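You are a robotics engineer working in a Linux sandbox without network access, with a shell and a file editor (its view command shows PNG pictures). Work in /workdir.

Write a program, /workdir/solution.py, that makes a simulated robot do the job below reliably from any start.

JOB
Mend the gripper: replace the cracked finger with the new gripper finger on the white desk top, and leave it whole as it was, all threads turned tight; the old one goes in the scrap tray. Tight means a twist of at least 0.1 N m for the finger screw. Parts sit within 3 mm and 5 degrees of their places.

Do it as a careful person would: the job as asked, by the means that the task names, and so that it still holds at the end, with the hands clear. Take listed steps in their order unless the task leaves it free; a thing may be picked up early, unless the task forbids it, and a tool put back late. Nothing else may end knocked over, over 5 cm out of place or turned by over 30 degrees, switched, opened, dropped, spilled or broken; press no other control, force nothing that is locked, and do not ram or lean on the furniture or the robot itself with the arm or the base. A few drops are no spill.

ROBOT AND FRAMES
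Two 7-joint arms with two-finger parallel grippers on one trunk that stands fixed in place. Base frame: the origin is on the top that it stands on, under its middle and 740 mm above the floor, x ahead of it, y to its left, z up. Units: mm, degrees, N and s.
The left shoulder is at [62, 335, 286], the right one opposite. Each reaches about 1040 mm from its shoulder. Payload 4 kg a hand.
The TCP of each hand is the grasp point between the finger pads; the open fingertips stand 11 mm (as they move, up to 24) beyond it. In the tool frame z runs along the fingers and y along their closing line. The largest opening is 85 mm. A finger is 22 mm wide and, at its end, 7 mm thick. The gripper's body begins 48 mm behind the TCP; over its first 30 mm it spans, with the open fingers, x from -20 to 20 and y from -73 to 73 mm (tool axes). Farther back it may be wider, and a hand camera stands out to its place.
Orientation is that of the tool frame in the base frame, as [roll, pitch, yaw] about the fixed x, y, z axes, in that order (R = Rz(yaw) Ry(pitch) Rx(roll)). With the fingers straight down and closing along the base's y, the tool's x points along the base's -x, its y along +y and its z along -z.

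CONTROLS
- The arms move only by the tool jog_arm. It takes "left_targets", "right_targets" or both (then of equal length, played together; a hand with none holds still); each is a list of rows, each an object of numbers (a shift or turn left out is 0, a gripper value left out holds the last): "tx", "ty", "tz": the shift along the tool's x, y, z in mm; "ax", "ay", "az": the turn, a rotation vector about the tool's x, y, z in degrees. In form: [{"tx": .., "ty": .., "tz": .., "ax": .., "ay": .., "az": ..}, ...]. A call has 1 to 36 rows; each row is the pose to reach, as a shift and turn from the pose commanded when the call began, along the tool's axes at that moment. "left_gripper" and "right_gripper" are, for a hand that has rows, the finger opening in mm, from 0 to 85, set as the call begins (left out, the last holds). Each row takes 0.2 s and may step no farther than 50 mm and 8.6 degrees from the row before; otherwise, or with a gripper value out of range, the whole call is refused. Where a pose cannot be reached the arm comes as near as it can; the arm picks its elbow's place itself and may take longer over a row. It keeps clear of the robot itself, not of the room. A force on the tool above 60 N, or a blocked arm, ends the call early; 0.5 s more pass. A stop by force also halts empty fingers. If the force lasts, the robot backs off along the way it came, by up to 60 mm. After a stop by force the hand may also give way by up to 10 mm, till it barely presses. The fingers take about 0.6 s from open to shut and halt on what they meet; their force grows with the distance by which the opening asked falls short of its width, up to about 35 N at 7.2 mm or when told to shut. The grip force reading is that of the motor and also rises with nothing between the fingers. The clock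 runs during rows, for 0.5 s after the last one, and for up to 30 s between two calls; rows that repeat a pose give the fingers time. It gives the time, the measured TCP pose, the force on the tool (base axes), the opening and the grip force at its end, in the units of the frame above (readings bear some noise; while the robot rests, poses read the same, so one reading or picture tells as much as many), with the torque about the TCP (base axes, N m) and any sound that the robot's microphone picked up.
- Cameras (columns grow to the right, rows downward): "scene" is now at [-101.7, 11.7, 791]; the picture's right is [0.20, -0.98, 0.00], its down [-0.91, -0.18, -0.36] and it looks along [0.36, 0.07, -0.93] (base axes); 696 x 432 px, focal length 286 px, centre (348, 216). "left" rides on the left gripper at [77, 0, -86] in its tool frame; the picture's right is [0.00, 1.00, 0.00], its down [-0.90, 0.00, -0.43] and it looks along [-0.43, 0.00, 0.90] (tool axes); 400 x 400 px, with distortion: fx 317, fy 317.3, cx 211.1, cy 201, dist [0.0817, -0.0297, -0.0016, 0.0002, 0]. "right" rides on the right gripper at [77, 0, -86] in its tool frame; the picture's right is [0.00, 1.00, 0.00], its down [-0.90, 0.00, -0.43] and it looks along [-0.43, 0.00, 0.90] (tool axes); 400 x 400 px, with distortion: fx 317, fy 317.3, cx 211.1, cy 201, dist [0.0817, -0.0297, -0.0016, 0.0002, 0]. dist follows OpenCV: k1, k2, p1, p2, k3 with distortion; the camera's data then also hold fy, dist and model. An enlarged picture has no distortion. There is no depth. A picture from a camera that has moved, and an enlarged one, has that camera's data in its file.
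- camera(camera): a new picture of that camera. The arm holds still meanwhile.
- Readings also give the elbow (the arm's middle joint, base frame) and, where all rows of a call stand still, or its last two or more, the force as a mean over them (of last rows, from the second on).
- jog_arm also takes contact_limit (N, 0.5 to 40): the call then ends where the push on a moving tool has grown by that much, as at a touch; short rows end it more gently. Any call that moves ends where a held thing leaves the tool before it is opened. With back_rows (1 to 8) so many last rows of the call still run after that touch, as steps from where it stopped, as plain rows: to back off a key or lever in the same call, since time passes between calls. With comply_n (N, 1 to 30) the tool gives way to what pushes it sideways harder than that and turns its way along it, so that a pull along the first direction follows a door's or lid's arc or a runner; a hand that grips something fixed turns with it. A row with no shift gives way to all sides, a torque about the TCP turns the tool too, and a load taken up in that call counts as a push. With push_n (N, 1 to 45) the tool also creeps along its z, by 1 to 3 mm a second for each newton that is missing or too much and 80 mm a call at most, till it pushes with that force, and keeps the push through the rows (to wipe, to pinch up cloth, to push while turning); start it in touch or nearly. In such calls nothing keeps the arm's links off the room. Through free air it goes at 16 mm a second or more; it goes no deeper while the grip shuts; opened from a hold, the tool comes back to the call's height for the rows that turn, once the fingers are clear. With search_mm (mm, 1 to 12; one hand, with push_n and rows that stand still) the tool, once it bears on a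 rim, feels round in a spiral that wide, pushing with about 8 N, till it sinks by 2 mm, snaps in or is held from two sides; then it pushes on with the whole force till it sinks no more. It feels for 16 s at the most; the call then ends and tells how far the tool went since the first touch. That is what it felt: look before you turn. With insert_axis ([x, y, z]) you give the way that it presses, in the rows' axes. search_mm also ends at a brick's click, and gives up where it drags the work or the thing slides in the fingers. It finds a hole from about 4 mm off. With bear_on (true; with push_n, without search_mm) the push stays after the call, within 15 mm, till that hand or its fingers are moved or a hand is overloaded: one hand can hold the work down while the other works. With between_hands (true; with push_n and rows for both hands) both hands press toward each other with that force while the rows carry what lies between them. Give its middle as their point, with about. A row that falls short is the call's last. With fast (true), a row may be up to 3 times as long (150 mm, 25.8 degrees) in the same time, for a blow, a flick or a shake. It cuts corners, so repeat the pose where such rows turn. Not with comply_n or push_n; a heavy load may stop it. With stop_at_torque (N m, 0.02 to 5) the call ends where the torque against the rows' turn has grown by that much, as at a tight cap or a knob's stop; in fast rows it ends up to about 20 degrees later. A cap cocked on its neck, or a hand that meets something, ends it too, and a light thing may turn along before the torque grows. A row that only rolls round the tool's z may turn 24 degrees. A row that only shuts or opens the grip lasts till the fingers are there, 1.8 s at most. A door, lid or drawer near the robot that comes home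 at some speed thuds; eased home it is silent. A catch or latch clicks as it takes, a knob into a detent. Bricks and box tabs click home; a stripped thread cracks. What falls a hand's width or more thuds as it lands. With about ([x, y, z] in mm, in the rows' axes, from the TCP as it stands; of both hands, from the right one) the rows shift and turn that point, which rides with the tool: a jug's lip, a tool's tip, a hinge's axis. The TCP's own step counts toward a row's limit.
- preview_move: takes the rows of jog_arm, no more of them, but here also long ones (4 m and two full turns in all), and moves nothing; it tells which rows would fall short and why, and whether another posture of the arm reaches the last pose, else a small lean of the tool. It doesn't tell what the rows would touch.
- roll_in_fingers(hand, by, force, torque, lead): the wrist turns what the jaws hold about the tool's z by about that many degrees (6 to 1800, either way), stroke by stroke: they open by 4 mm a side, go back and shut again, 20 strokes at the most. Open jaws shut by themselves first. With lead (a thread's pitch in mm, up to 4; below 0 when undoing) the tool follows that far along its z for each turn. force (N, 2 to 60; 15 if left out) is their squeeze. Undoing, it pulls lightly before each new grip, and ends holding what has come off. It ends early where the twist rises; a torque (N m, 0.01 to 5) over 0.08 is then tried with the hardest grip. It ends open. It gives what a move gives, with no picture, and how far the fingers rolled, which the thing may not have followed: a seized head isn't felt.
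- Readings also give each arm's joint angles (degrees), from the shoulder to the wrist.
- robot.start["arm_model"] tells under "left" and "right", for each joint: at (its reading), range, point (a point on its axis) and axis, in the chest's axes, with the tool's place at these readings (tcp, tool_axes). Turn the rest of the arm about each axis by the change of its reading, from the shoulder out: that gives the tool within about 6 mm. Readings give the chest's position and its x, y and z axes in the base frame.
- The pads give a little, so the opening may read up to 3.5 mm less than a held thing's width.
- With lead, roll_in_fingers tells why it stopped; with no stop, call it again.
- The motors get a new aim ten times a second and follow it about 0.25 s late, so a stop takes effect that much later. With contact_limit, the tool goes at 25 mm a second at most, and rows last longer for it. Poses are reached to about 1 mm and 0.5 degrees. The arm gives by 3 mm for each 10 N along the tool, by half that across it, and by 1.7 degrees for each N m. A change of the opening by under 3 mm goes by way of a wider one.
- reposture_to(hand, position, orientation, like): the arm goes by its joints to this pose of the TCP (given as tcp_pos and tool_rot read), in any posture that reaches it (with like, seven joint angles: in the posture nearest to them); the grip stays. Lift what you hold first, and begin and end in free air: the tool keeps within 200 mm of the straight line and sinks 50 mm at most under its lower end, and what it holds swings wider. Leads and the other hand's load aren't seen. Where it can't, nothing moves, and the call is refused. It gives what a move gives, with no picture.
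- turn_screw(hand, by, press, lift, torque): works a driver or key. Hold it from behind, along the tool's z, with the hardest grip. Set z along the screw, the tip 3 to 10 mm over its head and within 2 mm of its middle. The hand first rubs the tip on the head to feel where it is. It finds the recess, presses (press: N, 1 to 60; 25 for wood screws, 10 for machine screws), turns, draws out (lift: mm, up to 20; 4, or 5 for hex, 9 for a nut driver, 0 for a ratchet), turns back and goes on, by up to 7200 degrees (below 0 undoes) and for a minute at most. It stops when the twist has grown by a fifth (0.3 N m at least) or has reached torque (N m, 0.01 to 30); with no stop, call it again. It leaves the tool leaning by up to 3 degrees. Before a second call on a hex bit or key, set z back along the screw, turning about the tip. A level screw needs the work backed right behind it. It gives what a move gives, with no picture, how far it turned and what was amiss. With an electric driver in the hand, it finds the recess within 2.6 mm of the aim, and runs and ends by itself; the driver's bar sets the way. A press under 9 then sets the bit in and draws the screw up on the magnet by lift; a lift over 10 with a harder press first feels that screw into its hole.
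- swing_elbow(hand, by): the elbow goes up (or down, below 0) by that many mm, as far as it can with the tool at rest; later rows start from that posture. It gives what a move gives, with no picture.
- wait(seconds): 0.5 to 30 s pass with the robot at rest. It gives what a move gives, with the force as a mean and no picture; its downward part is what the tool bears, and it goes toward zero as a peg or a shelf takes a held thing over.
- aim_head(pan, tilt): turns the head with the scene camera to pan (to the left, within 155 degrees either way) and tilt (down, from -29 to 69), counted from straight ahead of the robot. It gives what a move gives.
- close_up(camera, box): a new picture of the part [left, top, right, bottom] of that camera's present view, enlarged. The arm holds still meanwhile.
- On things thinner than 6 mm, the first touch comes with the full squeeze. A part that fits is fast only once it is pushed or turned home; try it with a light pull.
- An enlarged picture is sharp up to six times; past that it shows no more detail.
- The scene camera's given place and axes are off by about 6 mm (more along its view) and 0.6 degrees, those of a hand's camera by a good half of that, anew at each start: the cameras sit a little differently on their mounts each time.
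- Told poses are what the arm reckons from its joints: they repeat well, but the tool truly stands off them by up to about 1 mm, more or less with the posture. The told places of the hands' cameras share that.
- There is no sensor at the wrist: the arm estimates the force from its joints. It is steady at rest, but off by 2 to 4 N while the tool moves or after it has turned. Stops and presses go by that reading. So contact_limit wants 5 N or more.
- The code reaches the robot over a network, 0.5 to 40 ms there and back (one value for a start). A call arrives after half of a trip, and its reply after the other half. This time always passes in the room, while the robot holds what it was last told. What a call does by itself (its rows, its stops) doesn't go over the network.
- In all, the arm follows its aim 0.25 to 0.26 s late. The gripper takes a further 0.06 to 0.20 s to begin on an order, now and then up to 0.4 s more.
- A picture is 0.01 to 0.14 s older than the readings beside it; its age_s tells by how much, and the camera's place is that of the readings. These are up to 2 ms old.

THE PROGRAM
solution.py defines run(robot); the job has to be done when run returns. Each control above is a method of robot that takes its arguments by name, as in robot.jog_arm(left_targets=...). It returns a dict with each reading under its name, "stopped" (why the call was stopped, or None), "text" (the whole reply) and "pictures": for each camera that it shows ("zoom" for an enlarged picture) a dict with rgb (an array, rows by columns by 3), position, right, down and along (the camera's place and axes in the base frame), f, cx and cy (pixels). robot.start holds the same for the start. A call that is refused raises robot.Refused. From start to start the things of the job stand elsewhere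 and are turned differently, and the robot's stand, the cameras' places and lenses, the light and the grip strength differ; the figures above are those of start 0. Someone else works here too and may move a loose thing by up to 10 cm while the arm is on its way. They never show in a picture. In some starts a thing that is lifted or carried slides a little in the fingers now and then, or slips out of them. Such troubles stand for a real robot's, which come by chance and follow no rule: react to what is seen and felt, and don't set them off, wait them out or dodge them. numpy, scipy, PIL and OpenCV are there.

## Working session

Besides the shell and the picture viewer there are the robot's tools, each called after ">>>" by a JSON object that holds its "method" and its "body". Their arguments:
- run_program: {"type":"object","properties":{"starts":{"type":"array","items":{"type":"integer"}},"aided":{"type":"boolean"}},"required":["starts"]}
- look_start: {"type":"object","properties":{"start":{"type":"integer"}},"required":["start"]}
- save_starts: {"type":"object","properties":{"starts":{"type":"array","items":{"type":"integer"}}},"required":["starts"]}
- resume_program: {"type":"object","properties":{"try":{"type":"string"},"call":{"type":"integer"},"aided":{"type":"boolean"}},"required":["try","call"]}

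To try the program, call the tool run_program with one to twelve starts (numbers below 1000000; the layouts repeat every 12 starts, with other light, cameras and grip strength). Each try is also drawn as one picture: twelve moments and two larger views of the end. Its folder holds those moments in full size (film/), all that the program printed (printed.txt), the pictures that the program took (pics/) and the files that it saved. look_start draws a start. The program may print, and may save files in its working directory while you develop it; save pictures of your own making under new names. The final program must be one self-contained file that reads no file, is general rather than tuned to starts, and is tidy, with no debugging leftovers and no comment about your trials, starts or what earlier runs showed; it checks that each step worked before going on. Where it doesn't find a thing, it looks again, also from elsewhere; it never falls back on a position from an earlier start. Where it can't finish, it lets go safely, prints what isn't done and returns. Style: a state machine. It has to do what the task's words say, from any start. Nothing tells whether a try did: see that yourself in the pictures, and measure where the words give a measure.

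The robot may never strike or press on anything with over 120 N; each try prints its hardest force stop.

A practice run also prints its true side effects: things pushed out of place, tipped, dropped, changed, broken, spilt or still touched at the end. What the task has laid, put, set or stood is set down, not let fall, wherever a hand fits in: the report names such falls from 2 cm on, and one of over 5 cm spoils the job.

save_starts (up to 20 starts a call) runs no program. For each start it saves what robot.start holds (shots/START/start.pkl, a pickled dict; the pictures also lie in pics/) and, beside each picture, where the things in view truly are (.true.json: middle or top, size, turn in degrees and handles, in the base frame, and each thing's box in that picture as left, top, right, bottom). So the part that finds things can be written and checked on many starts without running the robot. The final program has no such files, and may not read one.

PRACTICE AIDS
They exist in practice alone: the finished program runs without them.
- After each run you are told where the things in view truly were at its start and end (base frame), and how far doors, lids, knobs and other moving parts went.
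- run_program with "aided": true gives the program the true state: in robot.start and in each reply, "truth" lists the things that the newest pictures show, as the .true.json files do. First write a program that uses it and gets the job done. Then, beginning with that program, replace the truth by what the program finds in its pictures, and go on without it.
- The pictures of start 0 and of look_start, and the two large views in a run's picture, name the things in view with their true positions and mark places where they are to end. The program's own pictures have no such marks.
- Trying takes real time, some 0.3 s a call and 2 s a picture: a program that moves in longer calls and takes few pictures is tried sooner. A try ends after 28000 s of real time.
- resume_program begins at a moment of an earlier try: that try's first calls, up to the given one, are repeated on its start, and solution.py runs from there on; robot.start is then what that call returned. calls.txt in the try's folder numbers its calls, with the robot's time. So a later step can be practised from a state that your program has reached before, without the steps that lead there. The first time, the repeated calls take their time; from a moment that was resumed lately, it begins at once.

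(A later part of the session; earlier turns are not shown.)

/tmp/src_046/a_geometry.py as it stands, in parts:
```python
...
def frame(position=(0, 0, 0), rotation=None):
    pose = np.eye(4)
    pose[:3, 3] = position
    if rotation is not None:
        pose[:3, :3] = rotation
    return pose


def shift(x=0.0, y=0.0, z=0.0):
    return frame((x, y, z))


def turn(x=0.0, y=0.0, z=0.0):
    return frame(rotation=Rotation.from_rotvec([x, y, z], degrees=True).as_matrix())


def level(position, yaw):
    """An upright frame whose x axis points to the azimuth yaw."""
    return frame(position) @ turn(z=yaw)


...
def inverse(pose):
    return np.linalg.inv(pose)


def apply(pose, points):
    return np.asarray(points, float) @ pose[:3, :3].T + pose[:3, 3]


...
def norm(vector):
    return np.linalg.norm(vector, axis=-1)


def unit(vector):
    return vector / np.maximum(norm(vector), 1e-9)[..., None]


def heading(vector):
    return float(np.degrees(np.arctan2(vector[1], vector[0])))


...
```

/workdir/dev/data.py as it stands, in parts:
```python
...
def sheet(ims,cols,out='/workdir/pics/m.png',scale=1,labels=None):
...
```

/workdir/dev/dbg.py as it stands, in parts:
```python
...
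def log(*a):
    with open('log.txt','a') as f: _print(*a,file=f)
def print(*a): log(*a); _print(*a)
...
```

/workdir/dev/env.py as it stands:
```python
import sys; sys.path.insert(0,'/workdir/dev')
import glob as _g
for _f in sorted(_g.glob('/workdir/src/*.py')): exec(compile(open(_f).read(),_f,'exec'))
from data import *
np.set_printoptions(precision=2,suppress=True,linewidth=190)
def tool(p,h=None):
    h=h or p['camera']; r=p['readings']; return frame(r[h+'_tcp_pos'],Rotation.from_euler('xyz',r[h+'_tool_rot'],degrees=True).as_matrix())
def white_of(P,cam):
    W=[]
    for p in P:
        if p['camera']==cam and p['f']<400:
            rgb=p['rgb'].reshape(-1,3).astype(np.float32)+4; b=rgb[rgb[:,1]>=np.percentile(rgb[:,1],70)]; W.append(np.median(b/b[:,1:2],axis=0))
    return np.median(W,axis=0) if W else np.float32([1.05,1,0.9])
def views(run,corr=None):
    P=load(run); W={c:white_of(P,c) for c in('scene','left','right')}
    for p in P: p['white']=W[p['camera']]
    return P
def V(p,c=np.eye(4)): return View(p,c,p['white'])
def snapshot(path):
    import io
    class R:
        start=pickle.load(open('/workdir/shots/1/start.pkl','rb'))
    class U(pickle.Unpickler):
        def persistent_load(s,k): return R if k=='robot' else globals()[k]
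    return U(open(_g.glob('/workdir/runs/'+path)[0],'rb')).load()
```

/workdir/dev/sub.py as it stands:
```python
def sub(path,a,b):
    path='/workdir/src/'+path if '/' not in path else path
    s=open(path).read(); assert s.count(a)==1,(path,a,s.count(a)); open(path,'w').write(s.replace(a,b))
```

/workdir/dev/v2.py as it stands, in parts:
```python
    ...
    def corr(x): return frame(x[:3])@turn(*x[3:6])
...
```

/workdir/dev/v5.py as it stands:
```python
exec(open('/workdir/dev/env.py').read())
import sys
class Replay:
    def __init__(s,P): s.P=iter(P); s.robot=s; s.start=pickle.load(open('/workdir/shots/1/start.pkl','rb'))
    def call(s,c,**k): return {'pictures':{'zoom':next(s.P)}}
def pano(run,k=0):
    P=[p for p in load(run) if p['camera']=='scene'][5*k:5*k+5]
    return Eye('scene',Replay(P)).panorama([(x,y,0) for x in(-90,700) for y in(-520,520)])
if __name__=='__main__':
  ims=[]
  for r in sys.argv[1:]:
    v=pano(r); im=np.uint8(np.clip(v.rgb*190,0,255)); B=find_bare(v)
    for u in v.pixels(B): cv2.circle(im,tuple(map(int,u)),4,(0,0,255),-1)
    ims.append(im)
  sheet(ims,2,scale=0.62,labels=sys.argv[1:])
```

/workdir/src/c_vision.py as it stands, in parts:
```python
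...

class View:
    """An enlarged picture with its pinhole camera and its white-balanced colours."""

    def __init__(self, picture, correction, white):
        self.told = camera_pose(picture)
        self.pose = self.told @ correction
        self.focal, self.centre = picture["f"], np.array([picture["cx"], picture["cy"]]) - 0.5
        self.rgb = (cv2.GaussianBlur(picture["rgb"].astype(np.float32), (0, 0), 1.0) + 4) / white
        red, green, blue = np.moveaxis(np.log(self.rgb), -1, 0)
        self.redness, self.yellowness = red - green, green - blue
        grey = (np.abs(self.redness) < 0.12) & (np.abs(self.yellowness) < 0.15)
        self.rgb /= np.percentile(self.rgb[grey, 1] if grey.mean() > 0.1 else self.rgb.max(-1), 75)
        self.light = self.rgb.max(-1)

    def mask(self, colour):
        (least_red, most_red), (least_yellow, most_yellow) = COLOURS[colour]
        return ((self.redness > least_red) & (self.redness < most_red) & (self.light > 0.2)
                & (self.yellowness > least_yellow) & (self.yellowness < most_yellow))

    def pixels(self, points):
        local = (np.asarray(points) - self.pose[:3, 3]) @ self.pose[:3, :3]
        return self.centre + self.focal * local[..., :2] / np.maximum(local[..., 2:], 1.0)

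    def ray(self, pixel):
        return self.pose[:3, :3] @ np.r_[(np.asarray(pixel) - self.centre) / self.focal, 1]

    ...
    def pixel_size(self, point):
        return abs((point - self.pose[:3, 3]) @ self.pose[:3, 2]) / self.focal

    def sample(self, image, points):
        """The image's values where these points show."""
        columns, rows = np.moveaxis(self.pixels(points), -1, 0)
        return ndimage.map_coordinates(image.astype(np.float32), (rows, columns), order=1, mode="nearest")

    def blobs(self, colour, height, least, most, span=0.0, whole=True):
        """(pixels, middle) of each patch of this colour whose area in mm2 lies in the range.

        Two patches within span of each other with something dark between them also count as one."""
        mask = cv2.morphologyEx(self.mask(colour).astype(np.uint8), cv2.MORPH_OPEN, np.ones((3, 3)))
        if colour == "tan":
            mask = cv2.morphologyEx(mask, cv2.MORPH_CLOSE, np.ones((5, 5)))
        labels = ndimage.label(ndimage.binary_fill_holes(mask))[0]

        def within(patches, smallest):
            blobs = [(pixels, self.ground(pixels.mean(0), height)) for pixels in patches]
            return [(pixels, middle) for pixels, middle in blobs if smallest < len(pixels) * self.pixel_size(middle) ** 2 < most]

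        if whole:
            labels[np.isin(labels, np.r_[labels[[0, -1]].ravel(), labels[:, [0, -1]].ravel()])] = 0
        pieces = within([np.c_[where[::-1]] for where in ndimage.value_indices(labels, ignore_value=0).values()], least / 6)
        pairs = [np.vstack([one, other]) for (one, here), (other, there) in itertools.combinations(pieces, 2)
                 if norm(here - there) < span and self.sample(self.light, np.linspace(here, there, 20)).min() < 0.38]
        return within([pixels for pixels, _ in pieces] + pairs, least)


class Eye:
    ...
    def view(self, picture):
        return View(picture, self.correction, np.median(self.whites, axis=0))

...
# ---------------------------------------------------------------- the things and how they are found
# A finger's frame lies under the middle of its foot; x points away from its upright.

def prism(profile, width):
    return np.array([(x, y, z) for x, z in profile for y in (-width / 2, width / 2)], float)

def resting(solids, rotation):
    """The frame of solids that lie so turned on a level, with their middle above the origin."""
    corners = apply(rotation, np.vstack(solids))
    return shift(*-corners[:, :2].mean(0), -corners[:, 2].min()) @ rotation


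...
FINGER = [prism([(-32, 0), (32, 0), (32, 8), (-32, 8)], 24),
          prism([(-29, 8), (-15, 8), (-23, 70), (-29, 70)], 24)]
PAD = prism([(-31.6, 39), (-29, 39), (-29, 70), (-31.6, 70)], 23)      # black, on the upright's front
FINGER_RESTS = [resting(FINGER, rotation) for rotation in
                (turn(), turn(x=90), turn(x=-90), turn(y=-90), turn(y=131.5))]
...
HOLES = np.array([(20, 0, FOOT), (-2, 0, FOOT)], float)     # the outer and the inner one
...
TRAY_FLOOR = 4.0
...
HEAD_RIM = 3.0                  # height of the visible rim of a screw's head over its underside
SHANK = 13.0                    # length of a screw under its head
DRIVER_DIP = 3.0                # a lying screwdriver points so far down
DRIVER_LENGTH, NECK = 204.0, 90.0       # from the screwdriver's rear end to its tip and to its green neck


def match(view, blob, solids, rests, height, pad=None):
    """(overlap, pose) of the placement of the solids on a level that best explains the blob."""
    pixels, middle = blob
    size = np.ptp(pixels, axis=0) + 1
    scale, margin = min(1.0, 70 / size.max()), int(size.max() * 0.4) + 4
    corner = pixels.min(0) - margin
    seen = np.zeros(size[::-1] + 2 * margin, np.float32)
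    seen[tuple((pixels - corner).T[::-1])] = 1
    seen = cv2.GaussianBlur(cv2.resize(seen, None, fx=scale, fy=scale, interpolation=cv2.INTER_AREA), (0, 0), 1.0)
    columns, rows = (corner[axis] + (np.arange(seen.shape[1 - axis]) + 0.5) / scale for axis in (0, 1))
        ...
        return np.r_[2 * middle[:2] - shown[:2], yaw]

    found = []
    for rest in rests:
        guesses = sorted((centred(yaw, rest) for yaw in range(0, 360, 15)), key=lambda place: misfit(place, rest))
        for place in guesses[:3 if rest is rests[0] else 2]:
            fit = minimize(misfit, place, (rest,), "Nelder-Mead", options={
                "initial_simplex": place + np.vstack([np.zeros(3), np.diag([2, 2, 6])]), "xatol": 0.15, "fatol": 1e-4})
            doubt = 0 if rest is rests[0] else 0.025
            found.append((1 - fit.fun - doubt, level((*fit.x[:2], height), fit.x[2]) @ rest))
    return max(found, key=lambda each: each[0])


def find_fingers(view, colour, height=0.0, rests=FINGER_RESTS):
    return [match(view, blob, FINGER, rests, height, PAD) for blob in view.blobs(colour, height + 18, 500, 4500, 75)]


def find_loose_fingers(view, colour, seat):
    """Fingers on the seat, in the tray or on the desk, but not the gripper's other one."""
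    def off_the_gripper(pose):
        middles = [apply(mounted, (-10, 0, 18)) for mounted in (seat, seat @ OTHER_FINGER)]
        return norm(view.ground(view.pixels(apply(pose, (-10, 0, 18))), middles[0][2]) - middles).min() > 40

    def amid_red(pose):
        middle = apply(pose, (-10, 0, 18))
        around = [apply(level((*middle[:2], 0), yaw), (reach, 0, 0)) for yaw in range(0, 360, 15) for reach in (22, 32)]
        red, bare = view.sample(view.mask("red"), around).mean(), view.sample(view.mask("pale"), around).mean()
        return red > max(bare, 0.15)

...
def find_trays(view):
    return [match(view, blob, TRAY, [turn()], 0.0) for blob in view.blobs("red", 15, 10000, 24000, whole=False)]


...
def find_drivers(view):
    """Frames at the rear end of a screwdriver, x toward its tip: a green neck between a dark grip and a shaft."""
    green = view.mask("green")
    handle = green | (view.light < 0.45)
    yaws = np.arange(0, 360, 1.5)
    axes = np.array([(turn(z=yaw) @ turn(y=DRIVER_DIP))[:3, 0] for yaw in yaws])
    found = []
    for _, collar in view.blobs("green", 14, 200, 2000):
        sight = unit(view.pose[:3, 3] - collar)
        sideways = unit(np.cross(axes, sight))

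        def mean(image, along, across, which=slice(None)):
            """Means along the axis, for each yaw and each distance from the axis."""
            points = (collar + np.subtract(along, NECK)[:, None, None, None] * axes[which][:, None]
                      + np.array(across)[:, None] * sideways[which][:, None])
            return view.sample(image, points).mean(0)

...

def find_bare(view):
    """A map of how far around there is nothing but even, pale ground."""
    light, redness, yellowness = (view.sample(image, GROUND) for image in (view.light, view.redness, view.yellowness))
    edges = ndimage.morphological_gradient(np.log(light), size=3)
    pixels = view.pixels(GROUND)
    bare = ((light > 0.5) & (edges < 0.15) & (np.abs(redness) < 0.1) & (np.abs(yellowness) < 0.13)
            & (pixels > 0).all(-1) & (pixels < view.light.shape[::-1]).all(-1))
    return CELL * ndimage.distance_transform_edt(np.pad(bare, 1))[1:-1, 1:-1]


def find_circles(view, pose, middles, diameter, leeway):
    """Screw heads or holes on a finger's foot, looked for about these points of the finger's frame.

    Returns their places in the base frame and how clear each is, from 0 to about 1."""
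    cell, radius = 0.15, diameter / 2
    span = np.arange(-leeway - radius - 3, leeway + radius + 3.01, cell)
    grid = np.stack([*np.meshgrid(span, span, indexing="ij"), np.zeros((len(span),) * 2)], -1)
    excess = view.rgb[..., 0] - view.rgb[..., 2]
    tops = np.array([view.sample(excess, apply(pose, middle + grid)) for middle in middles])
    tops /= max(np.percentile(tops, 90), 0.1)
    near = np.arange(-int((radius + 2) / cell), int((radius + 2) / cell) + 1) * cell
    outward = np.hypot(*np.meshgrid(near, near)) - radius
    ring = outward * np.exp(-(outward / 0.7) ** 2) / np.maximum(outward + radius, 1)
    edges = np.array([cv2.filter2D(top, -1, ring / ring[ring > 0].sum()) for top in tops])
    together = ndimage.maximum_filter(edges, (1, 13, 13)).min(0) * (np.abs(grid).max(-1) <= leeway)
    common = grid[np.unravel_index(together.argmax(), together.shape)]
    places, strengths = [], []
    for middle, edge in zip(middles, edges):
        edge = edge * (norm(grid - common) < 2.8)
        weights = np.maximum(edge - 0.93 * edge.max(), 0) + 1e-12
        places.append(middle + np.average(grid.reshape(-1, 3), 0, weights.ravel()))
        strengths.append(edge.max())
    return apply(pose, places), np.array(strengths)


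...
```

View /workdir/pics/m.png

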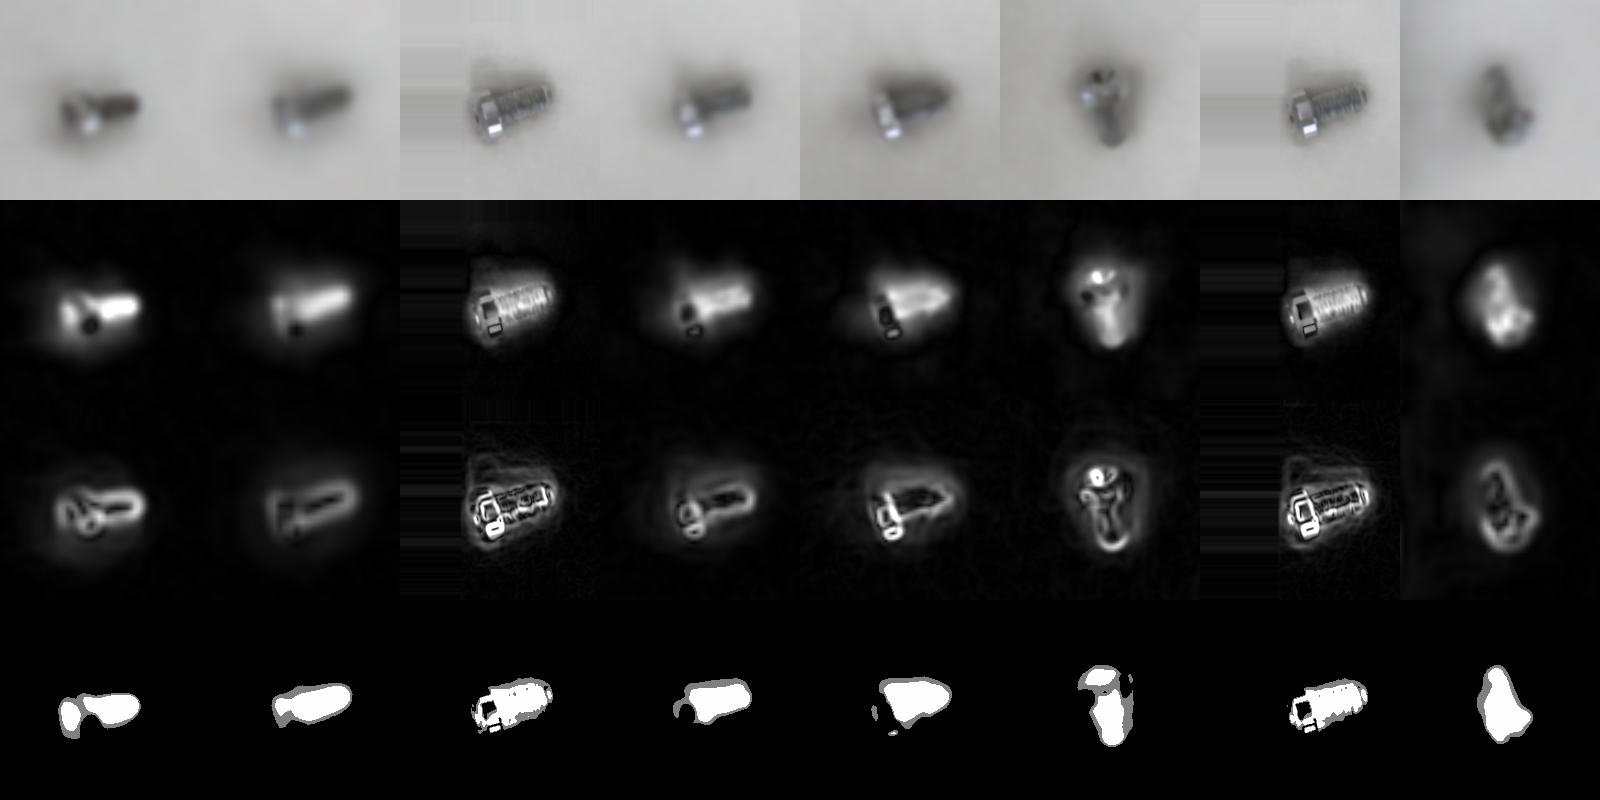

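```bash
cd /workdir && cat > /tmp/e.py <<'EOF'
exec(open('/workdir/dev/sub.py').read())
C='c_vision.py'
sub(C,'''        return ((self.redness > least_red) & (self.redness < most_red) & (self.light > 0.2)
                & (self.yellowness > least_yellow) & (self.yellowness < most_yellow))
''','''        mask = ((self.redness > least_red) & (self.redness < most_red) & (self.light > 0.2)
                & (self.yellowness > least_yellow) & (self.yellowness < most_yellow))
        return smoothed(mask, cv2.MORPH_OPEN, 3)
''')
sub(C,'''class View:''','''def smoothed(mask, operation, width):
    kernel = cv2.getStructuringElement(cv2.MORPH_ELLIPSE, (int(width) | 1,) * 2)
    return cv2.morphologyEx(mask.astype(np.uint8), operation, kernel) > 0


class View:''')
sub(C,'''    def blobs(self, colour, height, least, most, span=0.0, whole=True):
        """(pixels, middle) of each patch of this colour whose area in mm2 lies in the range.
''','''    def blobs(self, mask, height, least, most, span=0.0, whole=True):
        """(pixels, middle) of each patch of the mask whose area in mm2 lies in the range.
''')
sub(C,'''        mask = cv2.morphologyEx(self.mask(colour).astype(np.uint8), cv2.MORPH_OPEN, np.ones((3, 3)))
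        if colour == "tan":
            mask = cv2.morphologyEx(mask, cv2.MORPH_CLOSE, np.ones((5, 5)))
''','')
sub(C,'''DRIVER_DIP = 3.0 ''','''SCREW = [rod([(5.25, 0), (5.25, HEAD_RIM), (4.2, 4)]), rod([(3, 0), (3, 1 - SHANK), (2.2, -SHANK)])]
SCREW_TILT = 77.0               # of a lying screw
SCREW_RESTS = [shift(z=5.1) @ turn(y=-SCREW_TILT), shift(z=4) @ turn(y=180)]
DRIVER_DIP = 3.0 ''')
sub(C,'''def resting(''','''def rod(profile):
    return np.array([apply(turn(z=angle), (radius, 0, z)) for radius, z in profile for angle in range(0, 360, 30)])


def resting(''')
sub(C,'''# A finger's frame lies under the middle of its foot; x points away from its upright.
''','''# A finger's frame lies under the middle of its foot; x points away from its upright.
# A screw's lies under its head, z toward the head. The screwdriver's lies at its rear end, x toward the tip.
''')
sub(C,'''def match(view, blob, solids, rests, height, pad=None):
    """(overlap, pose) of the placement of the solids on a level that best explains the blob."""''','''def match(view, blob, solids, rests, height, pad=None, doubt=lambda pose: 0.0):
    """(overlap less doubt, pose) of the placement of the solids on a level that best explains the blob."""''')
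sub(C,'''            doubt = 0 if rest is rests[0] else 0.025
            found.append((1 - fit.fun - doubt, level((*fit.x[:2], height), fit.x[2]) @ rest))
''','''            pose = level((*fit.x[:2], height), fit.x[2]) @ rest
            found.append((1 - fit.fun - doubt(pose) - 0.015 * (rest is not rests[0]), pose))
''')
sub(C,'''def find_fingers(view, colour, height=0.0, rests=FINGER_RESTS):
    return [match(view, blob, FINGER, rests, height, PAD) for blob in view.blobs(colour, height + 18, 500, 4500, 75)]
''','''def find_fingers(view, colour, height=0.0, rests=FINGER_RESTS):
    def lacks_hole(pose):
        """The two legs are much alike in outline; the foot is the one with holes."""
        sight = unit(apply(inverse(pose), view.pose[:3, 3]) - HOLES[0])
        hole = HOLES[0] * (1, 1, sight[2] > 0)
        upright = cv2.convexHull(np.float32(view.pixels(apply(pose, FINGER[1]))))
        if abs(sight[2]) < 0.4 or sight[2] > 0 <= cv2.pointPolygonTest(upright, tuple(view.pixels(apply(pose, hole))), False):
            return 0.0
        face = view.sample(view.excess, apply(pose, [hole + (x, y, 0) for x in range(-7, 8) for y in range(-7, 8)]))
        dark, light = np.percentile(face, (6, 60))
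        return 0.06 * np.clip((dark / max(light, 0.05) - 0.8) / 0.1, 0, 1)

    mask = smoothed(view.mask(colour), cv2.MORPH_CLOSE, 7 if colour == "tan" else 1)
    return [match(view, blob, FINGER, rests, height, PAD, lacks_hole) for blob in view.blobs(mask, height + 18, 500, 4500, 75)]
''')
sub(C,'''        self.light = self.rgb.max(-1)
''','''        self.light, self.excess = self.rgb.max(-1), self.rgb[..., 0] - self.rgb[..., 2]
''')
sub(C,'''    excess = view.rgb[..., 0] - view.rgb[..., 2]
    tops = np.array([view.sample(excess,''','''    tops = np.array([view.sample(view.excess,''')
sub(C,'view.blobs("red", 15,','view.blobs(view.mask("red"), 15,')
sub(C,'view.blobs("green", 14,','view.blobs(green, 14,')
sub(C,'''def find_bare(view):''','''def find_propped_drivers(views):
    """The same for a screwdriver that does not lie flat, by where two views place its green cap and neck."""
    def crossing(pixels):
        origins = np.array([view.pose[:3, 3] for view in views])
        rays = unit(np.array([view.ray(patch.mean(0)) for view, patch in zip(views, pixels)]))
        lengths = np.linalg.lstsq(rays.T * (1, -1), origins[1] - origins[0], rcond=None)[0]
        ends = origins + rays * lengths[:, None]
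        middle = ends.mean(0)
        area = max(len(patch) * view.pixel_size(middle) ** 2 for view, patch in zip(views, pixels))
        sound = norm(ends[0] - ends[1]) < 8 and rays[0] @ rays[1] < 0.975 and 0 < middle[2] < 260
        return [(middle, area)] if sound else []

    patches = [[pixels for pixels, _ in view.blobs(view.mask("green"), 80, 60, 4000)] for view in views]
    found = []
    for (cap, cap_area), (neck, neck_area) in itertools.permutations(
            [green for pixels in itertools.product(*patches) for green in crossing(pixels)], 2):
        axis = unit(neck - cap)
        pose = level(cap, heading(axis)) @ turn(y=-np.degrees(np.arcsin(axis[2]))) @ shift(x=-CAP)
        grip = min(view.sample(view.light < 0.45, np.linspace(cap, neck, 11)[4:7]).mean() for view in views)
        lowest = min(cap[2] - 15, apply(pose, (DRIVER_LENGTH, 0, 0))[2])
        if abs(norm(neck - cap) - 86) < 14 and lowest > -14 and max(cap[2], neck[2]) > 23:
            found.append((grip * (1.1 - 0.1 * (cap_area < neck_area) - abs(lowest) / 600), pose))
    return found


def find_specks(view):
    """Points where something as small as a screw stands out from the desk or from the tray's floor."""
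    shades = np.uint8(np.clip(np.log(view.rgb) * 60 + 200, 0, 255))
    ground = cv2.medianBlur(shades, int(32 / view.pixel_size(view.ground(view.centre, 0))) | 1)
    odd = cv2.absdiff(shades, ground).max(-1) / 60
    even = (view.mask("pale") & (view.light > 0.5) | view.mask("red")) & (odd < 0.17)
    around = np.array([turn(z=angle)[:3, 0] * 17 for angle in range(0, 360, 15)])
    specks = [(view.sample(even, middle + around).mean(), middle)
              for _, middle in view.blobs(smoothed(odd > 0.3, cv2.MORPH_CLOSE, 3), 4, 35, 300)]
    return [(0.8 * evenness, frame(middle * (1, 1, 0)) @ SCREW_RESTS[0]) for evenness, middle in specks]


def find_screws(view):
    """Loose screws: in an enlarged view by their glinting facets and threads, else as mere specks."""
    size = view.pixel_size(view.ground(view.centre, 0))
    if size > 0.3:
        return find_specks(view)
    edges = np.max([ndimage.gaussian_gradient_magnitude(np.log(view.rgb[..., colour]), 0.25 / size) for colour in (0, 1)], 0)
    steel = ndimage.binary_fill_holes(smoothed(edges / size > 0.14, cv2.MORPH_CLOSE, 1.6 / size))
    steel = smoothed(smoothed(steel, cv2.MORPH_OPEN, 2.5 / size), cv2.MORPH_ERODE, 0.6 / size)
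    height = TRAY_FLOOR if view.mask("red").mean() > 0.4 else 0.0
    return [match(view, blob, SCREW, SCREW_RESTS, height) for blob in view.blobs(steel, height + 4, 60, 260)]


def find_bare(view):''')
sub(C,'''DRIVER_LENGTH, NECK = 204.0, 90.0       # from the screwdriver's rear end to its tip and to its green neck''',
'''CAP, NECK, DRIVER_LENGTH = 12.0, 90.0, 204.0    # from the screwdriver's rear end to its green parts and to its tip''')
sub(C,'''    """Frames at the rear end of a screwdriver, x toward its tip: a green neck between a dark grip and a shaft."""''','''    """Lying screwdrivers: a green neck between a dark grip and a shaft."""''')
sub(C,'''"""The same for a screwdriver that does not lie flat, by where two views place its green cap and neck."""''','''"""Screwdrivers that do not lie flat, by where two views place their green cap and neck."""''')
EOF
python3 /tmp/e.py
cat > /tmp/a.py <<'EOF'
exec(open('/workdir/dev/v5.py').read().split("if __name__")[0])
import time
R=views('047_start49')
Q=[p for p in views('046_start49') if p['n']==348]
for n,v in [('pano',pano('047_start49'))]+[(p['n'],V(p)) for p in R[5:]+Q]:
    t=time.time(); F=sorted(find_screws(v),key=lambda f:-f[0]); print(n,[(round(float(s),2),apply(p,(0,0,-4.5)).round(),round(heading(p[:3,2])),p[2,2].round(1)) for s,p in F[:6]],len(F),round(time.time()-t,1))
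J=snapshot('046_start53/snap_*find_lost*'); corr={e.name:e.correction for e in J.bench.eyes.values()}
P=views('046_start53'); H=[p for p in P[55:75] if p['camera']!='scene']
print([t for p in H for t in p['truth'] if 'driver' in t['name']][0])
VV=[V(p,corr[p['camera']]) for p in H]
for i,k in itertools.combinations(range(len(H)),2):
    F=find_propped_drivers((VV[i],VV[k]))
    if F: print(H[i]['n'],H[k]['n'],[(round(float(s),2),apply(p,(102,0,0)).round(),apply(p,(204,0,0)).round(),p[:3,0].round(2)) for s,p in F])
EOF
python3 /tmp/a.py
```

```text
pano [(0.8, array([ 521., -256.,    4.]), 180, np.float64(0.2)), (0.8, array([ 167., -206.,    4.]), 180, np.float64(0.2)), (0.8, array([103., -83.,   4.]), 180, np.float64(0.2)), (0.75, array([ 416., -233.,    4.]), 180, np.float64(0.2)), (0.75, array([601., -13.,   4.]), 180, np.float64(0.2)), (0.75, array([ 597., -158.,    4.]), 180, np.float64(0.2))] 71 0.2
322 [(0.67, array([  28., -293.,    4.]), 180, np.float64(0.2)), (0.61, array([  14., -333.,    4.]), 180, np.float64(0.2)), (0.61, array([  21., -318.,    4.]), 180, np.float64(0.2))] 3 0.0
327 [(0.8, array([ 169., -209.,    4.]), 180, np.float64(0.2)), (0.8, array([ 99., -81.,   4.]), 180, np.float64(0.2)), (0.8, array([ 86., -46.,   4.]), 180, np.float64(0.2)), (0.75, array([ 103., -107.,    4.]), 180, np.float64(0.2)), (0.75, array([ -50., -496.,    4.]), 180, np.float64(0.2)), (0.67, array([127., -87.,   4.]), 180, np.float64(0.2))] 33 0.0
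328 [(0.9, array([ 164., -211.,    4.]), 106, np.float64(0.2))] 1 0.1
332 [(0.8, array([ 170., -210.,    4.]), 180, np.float64(0.2)), (0.8, array([ 97., -78.,   4.]), 180, np.float64(0.2)), (0.67, array([ 102., -107.,    4.]), 180, np.float64(0.2)), (0.67, array([ 145., -108.,    4.]), 180, np.float64(0.2)), (0.45, array([ -32., -215.,    4.]), 180, np.float64(0.2)), (0.41, array([ -14., -379.,    4.]), 180, np.float64(0.2))] 20 0.0
333 [] 0 0.0
337 [(0.8, array([ 170., -210.,    4.]), 180, np.float64(0.2)), (0.43, array([  45., -345.,    4.]), 180, np.float64(0.2)), (0.31, array([  51., -312.,    4.]), 180, np.float64(0.2)), (0.12, array([  29., -349.,    4.]), 180, np.float64(0.2)), (0.08, array([  29., -135.,    4.]), 180, np.float64(0.2)), (0.0, array([  13., -145.,    4.]), 180, np.float64(0.2))] 7 0.0
338 [] 0 0.0
342 [(0.8, array([ 171., -208.,    4.]), 180, np.float64(0.2)), (0.73, array([  85., -287.,    4.]), 180, np.float64(0.2)), (0.43, array([  49., -341.,    4.]), 180, np.float64(0.2)), (0.12, array([ 261., -357.,    4.]), 180, np.float64(0.2)), (0.1, array([  47., -358.,    4.]), 180, np.float64(0.2)), (0.0, array([ 204., -339.,    4.]), 180, np.float64(0.2))] 10 0.0
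343 [] 0 0.0
347 [(0.8, array([ 168., -213.,    4.]), 180, np.float64(0.2)), (0.8, array([ 99., -84.,   4.]), 180, np.float64(0.2)), (0.8, array([ 86., -50.,   4.]), 180, np.float64(0.2)), (0.73, array([ 103., -110.,    4.]), 180, np.float64(0.2)), (0.7, array([-146., -486.,    4.]), 180, np.float64(0.2)), (0.69, array([127., -90.,   4.]), 180, np.float64(0.2))] 32 0.0
348 [(0.9, array([ 164., -214.,    4.]), 102, np.float64(0.2))] 1 0.1
348 [(0.8, array([ 147., -223.,    4.]), 180, np.float64(0.2)), (0.63, array([  95., -106.,    4.]), 180, np.float64(0.2)), (0.52, array([ 208., -107.,    4.]), 180, np.float64(0.2)), (0.5, array([ -41., -293.,    4.]), 180, np.float64(0.2)), (0.49, array([ 204., -214.,    4.]), 180, np.float64(0.2)), (0.38, array([ 58., -53.,   4.]), 180, np.float64(0.2))] 18 0.0
{'name': 'cross screwdriver', 'centre': [154.0, -9.0, 94.0], 'size': [204.0, 34.0, 31.0], 'yaw': 153.0, 'tilt': 68, 'foot_top_z': [-7.0, 195.0], 'handles': [[177.0, -20.0, 144.0]]}
```

```bash
cd /workdir && cat > /tmp/a.py <<'EOF'
exec(open('/workdir/dev/v5.py').read().split("if __name__")[0])
J=snapshot('046_start53/snap_*find_lost*'); corr={e.name:e.correction for e in J.bench.eyes.values()}
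P=views('046_start53'); H=[p for p in P[50:75] if p['camera']!='scene']
VV=[V(p,corr[p['camera']]) for p in H]
ax=np.array([np.cos(np.radians(153))*np.cos(np.radians(68)),np.sin(np.radians(153))*np.cos(np.radians(68)),-np.sin(np.radians(68))])
C=np.array([154,-9,94.]); cap=C-90*ax; neck=C-6*ax; print(cap,neck)
ims=[]
for p,v in [(P[50],pano('046_start53',1))]+list(zip(H,VV)):
    u=v.pixels([cap,neck]); 
    if (u>0).all() and (u<v.light.shape[::-1]).all():
        print(p['n'],v.pose[:3,3].round(),u.round().tolist(),[(px.mean(0).round().tolist(),round(len(px)*v.pixel_size(cap)**2)) for px,m in v.blobs(v.mask('green'),80,20,9000)])
        c=u.mean(0); M=np.array([[2.5,0,150-2.5*c[0]],[0,2.5,150-2.5*c[1]]])
        ims.append(cv2.warpAffine(np.uint8(np.clip(v.rgb*220,0,255)),M,(300,300))); ims.append(cv2.warpAffine(np.uint8(v.mask('green')*255),M,(300,300)))
sheet(ims,6)
EOF
python3 /tmp/a.py
```

```text
[184.04 -24.31 177.45] [156.   -10.02  99.56]
529 [-102.    0.  794.] [[721.0, 400.0], [699.0, 476.0]] [([736.0, 385.0], 735), ([709.0, 463.0], 316)]
539 [219. -91. 442.] [[124.0, 97.0], [131.0, 114.0]] [([128.0, 87.0], 913), ([132.0, 119.0], 33)]
541 [259. -23. 442.] [[211.0, 146.0], [198.0, 151.0]] [([216.0, 138.0], 806)]
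545 [ 397. -220.  441.] [[16.0, 277.0], [44.0, 255.0]] []
547 [177.  -0. 441.] [[243.0, 34.0], [220.0, 69.0]] [([215.0, 70.0], 84)]
553 [401.  -0. 452.] [[235.0, 272.0], [220.0, 251.0]] [([232.0, 267.0], 369)]
```

View /workdir/pics/m.png

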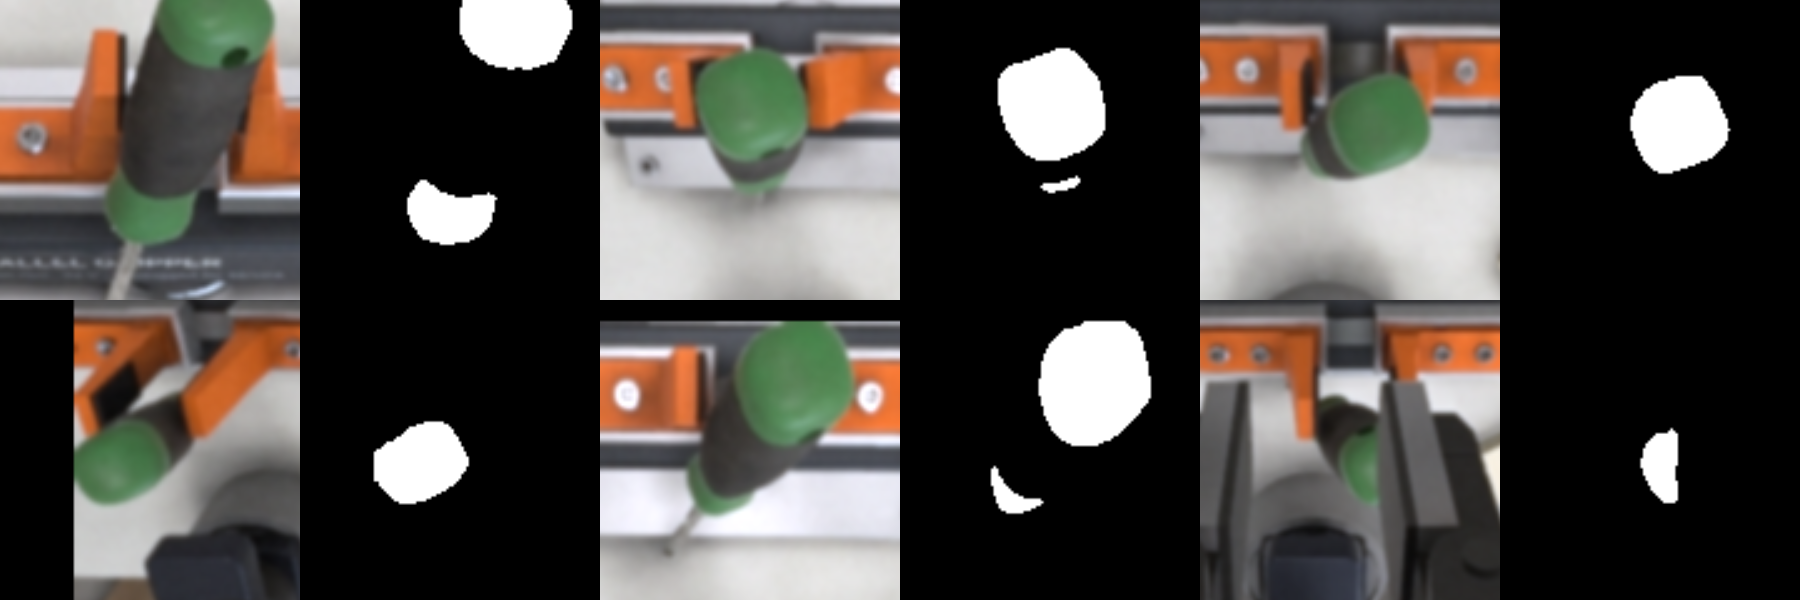

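```bash
cd /workdir && cat > /tmp/e.py <<'EOF'
exec(open('/workdir/dev/sub.py').read())
C='c_vision.py'
s=open('/workdir/src/'+C).read()
a=s.index('def match('); b=s.index('def find_fingers')
s=s[:a]+'''class Canvas:
    """A coarse copy of some pixels of a view, against which solids are drawn."""

    def __init__(self, view, pixels, margin):
        size = np.ptp(pixels, axis=0) + 1
        self.view, self.scale, self.corner = view, min(1.0, 70 / size.max()), pixels.min(0) - margin
        seen = np.zeros(size[::-1] + 2 * margin, np.float32)
        seen[tuple((pixels - self.corner).T[::-1])] = 1
        seen = cv2.resize(seen, None, fx=self.scale, fy=self.scale, interpolation=cv2.INTER_AREA)
        self.seen = cv2.GaussianBlur(seen, (0, 0), 1.0)
        columns, rows = (self.corner[axis] + (np.arange(seen.shape[1 - axis]) + 0.5) / self.scale for axis in (0, 1))
        self.pictured = np.outer((rows > 0) & (rows < view.light.shape[0]), (columns > 0) & (columns < view.light.shape[1]))

    def draw(self, pose, parts):
        """Parts are (corners, whether they have the colour), the hindmost first."""
        canvas = np.zeros(self.seen.shape, np.uint8)
        for corners, coloured in parts:
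            outline = (self.view.pixels(apply(pose, corners)) - self.corner + 0.5) * self.scale - 0.5
            cv2.fillConvexPoly(canvas, cv2.convexHull(np.int32(outline * 16)), 255 * coloured, cv2.LINE_AA, 4)
        return cv2.GaussianBlur(canvas.astype(np.float32) / 255 * self.pictured, (0, 0), 1.0)

    def overlap(self, drawing):
        return 2 * (drawing * self.seen).sum() / ((drawing ** 2).sum() + (self.seen ** 2).sum())

    def middle(self, drawing):
        moments = cv2.moments(drawing)
        return (np.array([moments["m10"], moments["m01"]]) / max(moments["m00"], 1e-6) + 0.5) / self.scale - 0.5 + self.corner


def descend(misfit, guess, steps):
    """(least misfit, its place) near the guess."""
    simplex = guess + np.vstack([np.zeros(len(steps)), np.diag(steps)])
    fit = minimize(misfit, guess, method="Nelder-Mead", options={"initial_simplex": simplex, "xatol": 0.15, "fatol": 1e-4})
    return fit.fun, fit.x


def match(view, blob, solids, rests, height, pad=None, doubt=lambda pose: 0.0):
    """(overlap less doubt, pose) of the placement of the solids on a level that best explains the blob."""
    pixels, middle = blob
    canvas = Canvas(view, pixels, int(np.ptp(pixels, axis=0).max() * 0.4) + 4)
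    found = []
    for rest in rests:
        def placed(place):
            return level((*place[:2], height), place[2]) @ rest

        def drawn(place):
            pose = placed(place)
            padded = pad is not None and (view.pose[:3, 3] - pose[:3, 3]) @ pose[:3, 0] < pad[:, 0].min()
            return canvas.draw(pose, [(corners, True) for corners in solids] + [(pad, False)] * int(padded))

        def misfit(place):
            return 1 - canvas.overlap(drawn(place))

        guesses = [np.r_[(2 * middle - view.ground(canvas.middle(drawn((*middle[:2], yaw))), middle[2]))[:2], yaw]
                   for yaw in range(0, 360, 15)]
        for guess in sorted(guesses, key=misfit)[:3 if rest is rests[0] else 2]:
            lack, place = descend(misfit, guess, (2, 2, 6))
            found.append((1 - lack - doubt(placed(place)) - 0.015 * (rest is not rests[0]), placed(place)))
    return max(found, key=lambda each: each[0])


'''+s[b:]
a=s.index('def find_propped_drivers'); b=s.index('def find_specks')
s=s[:a]+'''def fit_driver(views):
    """(overlap, pose) of a screwdriver in any attitude, from several views of its handle."""
    greens = {view: [pixels for pixels, _ in view.blobs(view.mask("green"), 60, 20, 4000, whole=False)] for view in views}
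    canvases = [Canvas(view, np.vstack(patches), 70) for view, patches in greens.items() if patches]
    dark = {view: view.light < 0.45 for view in views}

    def placed(values):
        return level(values[:3], values[3]) @ turn(y=values[4]) @ shift(x=-CAP)

    def misfit(values):
        pose, lacks = placed(values), []
        for canvas in canvases:
            view = canvas.view
            parts = sorted(HANDLE, key=lambda part: -norm(apply(pose, part[0].mean(0)) - view.pose[:3, 3]))
            lacks.append(1 - canvas.overlap(canvas.draw(pose, parts)))
        lowest = min(values[2] - 15, apply(pose, (DRIVER_LENGTH, 0, 0))[2])
        return np.mean(lacks) + min(max(lowest, 0) / 300, 0.06) + (min(lowest, 0) / 30) ** 2

    guesses = []
    for pair in itertools.combinations(views, 2):
        origins = np.array([view.pose[:3, 3] for view in pair])
        for patches in itertools.product(*(greens[view] for view in pair)):
            rays = unit(np.array([view.ray(pixels.mean(0)) for view, pixels in zip(pair, patches)]))
            ends = origins + rays * np.linalg.lstsq(rays.T * (1, -1), origins[1] - origins[0], rcond=None)[0][:, None]
            if norm(ends[0] - ends[1]) < 12 and 0 < ends[0, 2] < 260 and all(norm(ends[0] - each[:3]) > 12 for each in guesses):
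                guesses.append(min((np.r_[ends.mean(0), yaw, dip] for yaw in range(0, 360, 12)
                                    for dip in (-50, -25, 0, 20, 40, 55, 70)), key=misfit))
    fits = [descend(misfit, guess, (4, 4, 6, 8, 8)) for guess in sorted(guesses, key=misfit)[:3]]
    lack, values = min(fits, key=lambda fit: fit[0], default=(1, np.zeros(5)))
    return 1 - lack, placed(values)


'''+s[b:]
s=s.replace('''    dark = {view: view.light < 0.45 for view in views}
''','')
s=s.replace('''DRIVER_DIP = 3.0 ''','''HANDLE = [(apply(turn(y=90), rod(profile)), green) for profile, green in (
    ([(9, 0), (14.5, 4), (16.2, 12), (16.2, 24)], True), ([(16.2, 24), (16.2, 60), (12.3, 85)], False),
    ([(12.3, 85), (12.8, 96), (11, 104), (6, 107)], True))]
DRIVER_DIP = 3.0 ''')
s=s.replace('view.blobs(green, 14, 200, 2000)','view.blobs(green, 14, 200, 3000)')
open('/workdir/src/'+C,'w').write(s)
EOF
python3 /tmp/e.py
cat > /tmp/a.py <<'EOF'
exec(open('/workdir/dev/v5.py').read().split("if __name__")[0])
import time
J=snapshot('046_start53/snap_*find_lost*'); corr={e.name:e.correction for e in J.bench.eyes.values()}
P=views('046_start53'); VV={p['n']:V(p,corr[p['camera']]) for p in P[50:75] if p['camera']!='scene'}
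print('truth 154 -9 94, yaw 153 dip 68')
for T in ((537,539,541),(539,541,547),(539,547),(541,547),(539,545,547),(545,547,553),(539,541,553),(537,545,547),(539,541)):
    t=time.time(); s,p=fit_driver([VV[n] for n in T]); print(T,round(s,2),apply(p,(102,0,0)).round(),apply(p,(204,0,0)).round(),round(heading(p[:3,0])),round(-np.degrees(np.arcsin(p[2,0]))),round(time.time()-t,1))
for r in ('046_start48','046_start49','046_start59','046_start63','046_start68'):
    P=[p for p in views(r) if p['camera']!='scene' and p['f']<400 and any('driver' in t['name'] and t['centre'][2]<20 for t in p['truth'])][:3]
    J=snapshot(r+'/snap_*pass_driver*'); corr={e.name:e.correction for e in J.bench.eyes.values()}
    s,p=fit_driver([V(p,corr[p['camera']]) for p in P]); tr=[(t['centre'],t['yaw']) for q in P for t in q['truth'] if 'driver' in t['name']]
    print(r,[np.round(q['position']) for q in P],round(s,2),apply(p,(102,0,0)).round(),round(heading(p[:3,0])),round(-np.degrees(np.arcsin(p[2,0]))),tr[-1])
EOF
python3 /tmp/a.py
```

```text
truth 154 -9 94, yaw 153 dip 68
(537, 539, 541) 0.93 [161.  -8.  97.] [127.  14.   4.] 147 66 0.8
(539, 541, 547) 0.96 [160. -10.  94.] [126.  11.  -0.] 149 67 0.5
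(539, 547) 0.97 [160. -10.  93.] [125.  12.  -0.] 149 66 0.3
(541, 547) 0.96 [160. -11.  93.] [125.   9.  -0.] 150 67 0.2
(539, 545, 547) 0.95 [161. -10.  94.] [127.  10.  -0.] 149 67 0.7
(545, 547, 553) 0.81 [161. -11.  94.] [127.   8.  -0.] 151 68 0.6
(539, 541, 553) 0.83 [158. -23.  95.] [122. -17.  -0.] 171 68 0.4
(537, 545, 547) 0.92 [161.  -8.  97.] [126.  14.   4.] 148 66 0.8
(539, 541) 0.97 [162. -15.  94.] [129.   0.  -1.] 155 69 0.2
046_start48 [array([241., 197., 274.]), array([206., 181., 205.]), array([179., 120., 268.])] 0.9 [197. 181.  17.] 179 -3 ([191.0, 180.0, 15.0], 177.0)
046_start49 [array([ 366., -276.,  208.]), array([ 334., -276.,  140.]), array([ 192., -122.,  366.])] 0.62 [ 204. -227.   14.] -32 1 ([280.0, 399.0, 8.0], -60.0)
046_start59 [array([453., 281., 517.]), array([ 455., -282.,  516.]), array([236., 214., 275.])] 0.89 [233. 223.  12.] 161 1 ([226.0, 225.0, 15.0], 161.0)
046_start63 [array([ 229., -562.,  207.]), array([ 211., -528.,  140.]), array([ 282., -523.,  179.])] 0.9 [ 105. -444.   16.] -27 -1 ([106.0, -443.0, 8.0], -25.0)
046_start68 [array([454., 282., 516.]), array([ 454., -282.,  516.]), array([343., 358., 264.])] 0.89 [414. 360.  20.] -173 -4 ([408.0, 358.0, 15.0], -173.0)
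```

```bash
cd /workdir && grep -h -A1 "^heads" runs/04[56]_*/printed.txt | grep -o "\]\] \[.*" | tr '\n' ' ' | cut -c1-1500; echo; grep -h -A1 "^holes" runs/04[56]_*/printed.txt | grep -o "\]\] \[.*" | tr '\n' ' ' | cut -c1-900; echo; grep -h -E "^(try|in|short) " runs/046_*/printed.txt | cut -c1-18 | tr '\n' ';' | cut -c1-1500; grep -h -B0 -A1 "^holes" runs/046_*/printed.txt | tr '\n' ' ' | cut -c1-1500
```

```text
]] [0.56 0.44] ]] [0.14 0.4 ] ]] [0.69 0.49] ]] [0.11 0.46] ]] [0.57 0.45] ]] [0.12 0.42] ]] [0.73 0.54] ]] [0.11 0.53] ]] [0.63 0.53] ]] [0.12 0.48] ]] [0.47 0.35] ]] [0.09 0.34] ]] [0.44 0.39] ]] [0.11 0.37] ]] [0.48 0.38] ]] [0.12 0.35] ]] [0.12 0.35] ]] [0.12 0.36] ]] [0.11 0.35] ]] [0.12 0.35] ]] [0.11 0.35] ]] [0.11 0.34] ]] [0.59 0.47] ]] [0.13 0.49] ]] [0.66 0.46] ]] [0.11 0.24] ]] [0.11 0.28] ]] [0.58 0.45] ]] [0.13 0.45] ]] [0.54 0.42] ]] [0.1  0.43] ]] [0.55 0.39] ]] [0.12 0.4 ] 

]] [0.61 0.59] ]] [0.54 0.5 ] ]] [0.63 0.56] ]] [0.6  0.57] ]] [0.63 0.56] ]] [0.63 0.55] ]] [0.61 0.54] ]] [0.6  0.56] ]] [0.6  0.56] ]] [0.62 0.59] ]] [0.61 0.57] ]] [0.55 0.54] ]] [0.63 0.56] ]] [0. 0.] ]] [0.   0.01] ]] [0.   0.01] ]] [0.   0.01] ]] [0.   0.01] ]] [0. 0.] ]] [0.   0.01] ]] [0.63 0.58] ]] [0.62 0.55] ]] [0.63 0.56] 

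short 0.2000000000;short -0.400000000;try 0 0 -0.4999999;in -0.900000000000;try 0 0 4.34542537;in -0.299999999999;short -0.499999999;short -0.099999999;short -0.799999999;short 0.1999999999;try 0 0 -0.0999999;in -0.799999999999;try 0 0 -0.1403242;in -0.540324266278;short -0.288887394;short 0.1933982822;try 0 0 -0.4849807;in 1.0150192154693;try 0 0 0.04679744;in -0.753202558526;short 8.7000000000;short 3.5111126056;short -0.488887394;short -0.388887394;try 0 0 0.09999999;in -1.000000000000;try 0 0 0.05563837;in -0.744361627662;short 0.6111126056;short 13.5;try 0 0 -0.0999999;in -0.500000000000;try 0 0 0.17129061;in -0.528709380198;short 0.2999999999;short 0.0111126056;try 0 0 -0.0999999;in -1.099999999999;try 0 0 -0.1049293;in -0.004929339827;
holes [[ 0.11 -0.11  0.  ]  [ 0.05 -0.25  0.  ]] [0.6  0.56] -- holes [[ 0.05  0.37  0.  ]  [-0.03  0.4   0.  ]] [0.62 0.59] -- holes [[0.43 0.17 0.  ]  [0.32 0.12 0.  ]] [0.61 0.57] -- holes [[ 3.02 -0.09  0.  ]  [ 3.12 -0.1   0.  ]] [0.55 0.54] holes [[0.36 0.33 0.  ]  [0.49 0.34 0.  ]] [0.63 0.56] -- holes [[ 2.09 -1.29  0.  ]  [-0.51 -2.68  0.  ]] [0. 0.] -- holes [[-6.03 -0.34  0.  ]  [-5.79  1.01  0.  ]] [0.   0.01] -- holes [[-4.47 -0.27  0.  ]  [-5.44 -0.13  0.  ]] [0.   0.01] -- holes [[-5.17 -1.07  0.  ]  [-5.94  0.41  0.  ]] [0.   0.01] -- holes [[-4.36  0.46  0.  ]  [-6.05  1.54  0.  ]] [0.   0.01] -- holes [[3.21 0.67 0.  ]  [3.17 1.72 0.  ]] [0. 0.] -- holes [[-6.13  6.06  0.  ]  [-6.09  3.44  0.  ]] [0.   0.01] -- holes [[-0.16 -0.22  0.  ]  [-0.25 -0.2   0.  ]] [0.63 0.58] -- holes [[ 0.05 -0.36  0.  ]  [-0.1  -0.36  0.  ]] [0.62 0.55] -- holes [[ 0.12  0.17  0.  ]  [-0.03 -0.05  0.  ]] [0.63 0.56] 
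```

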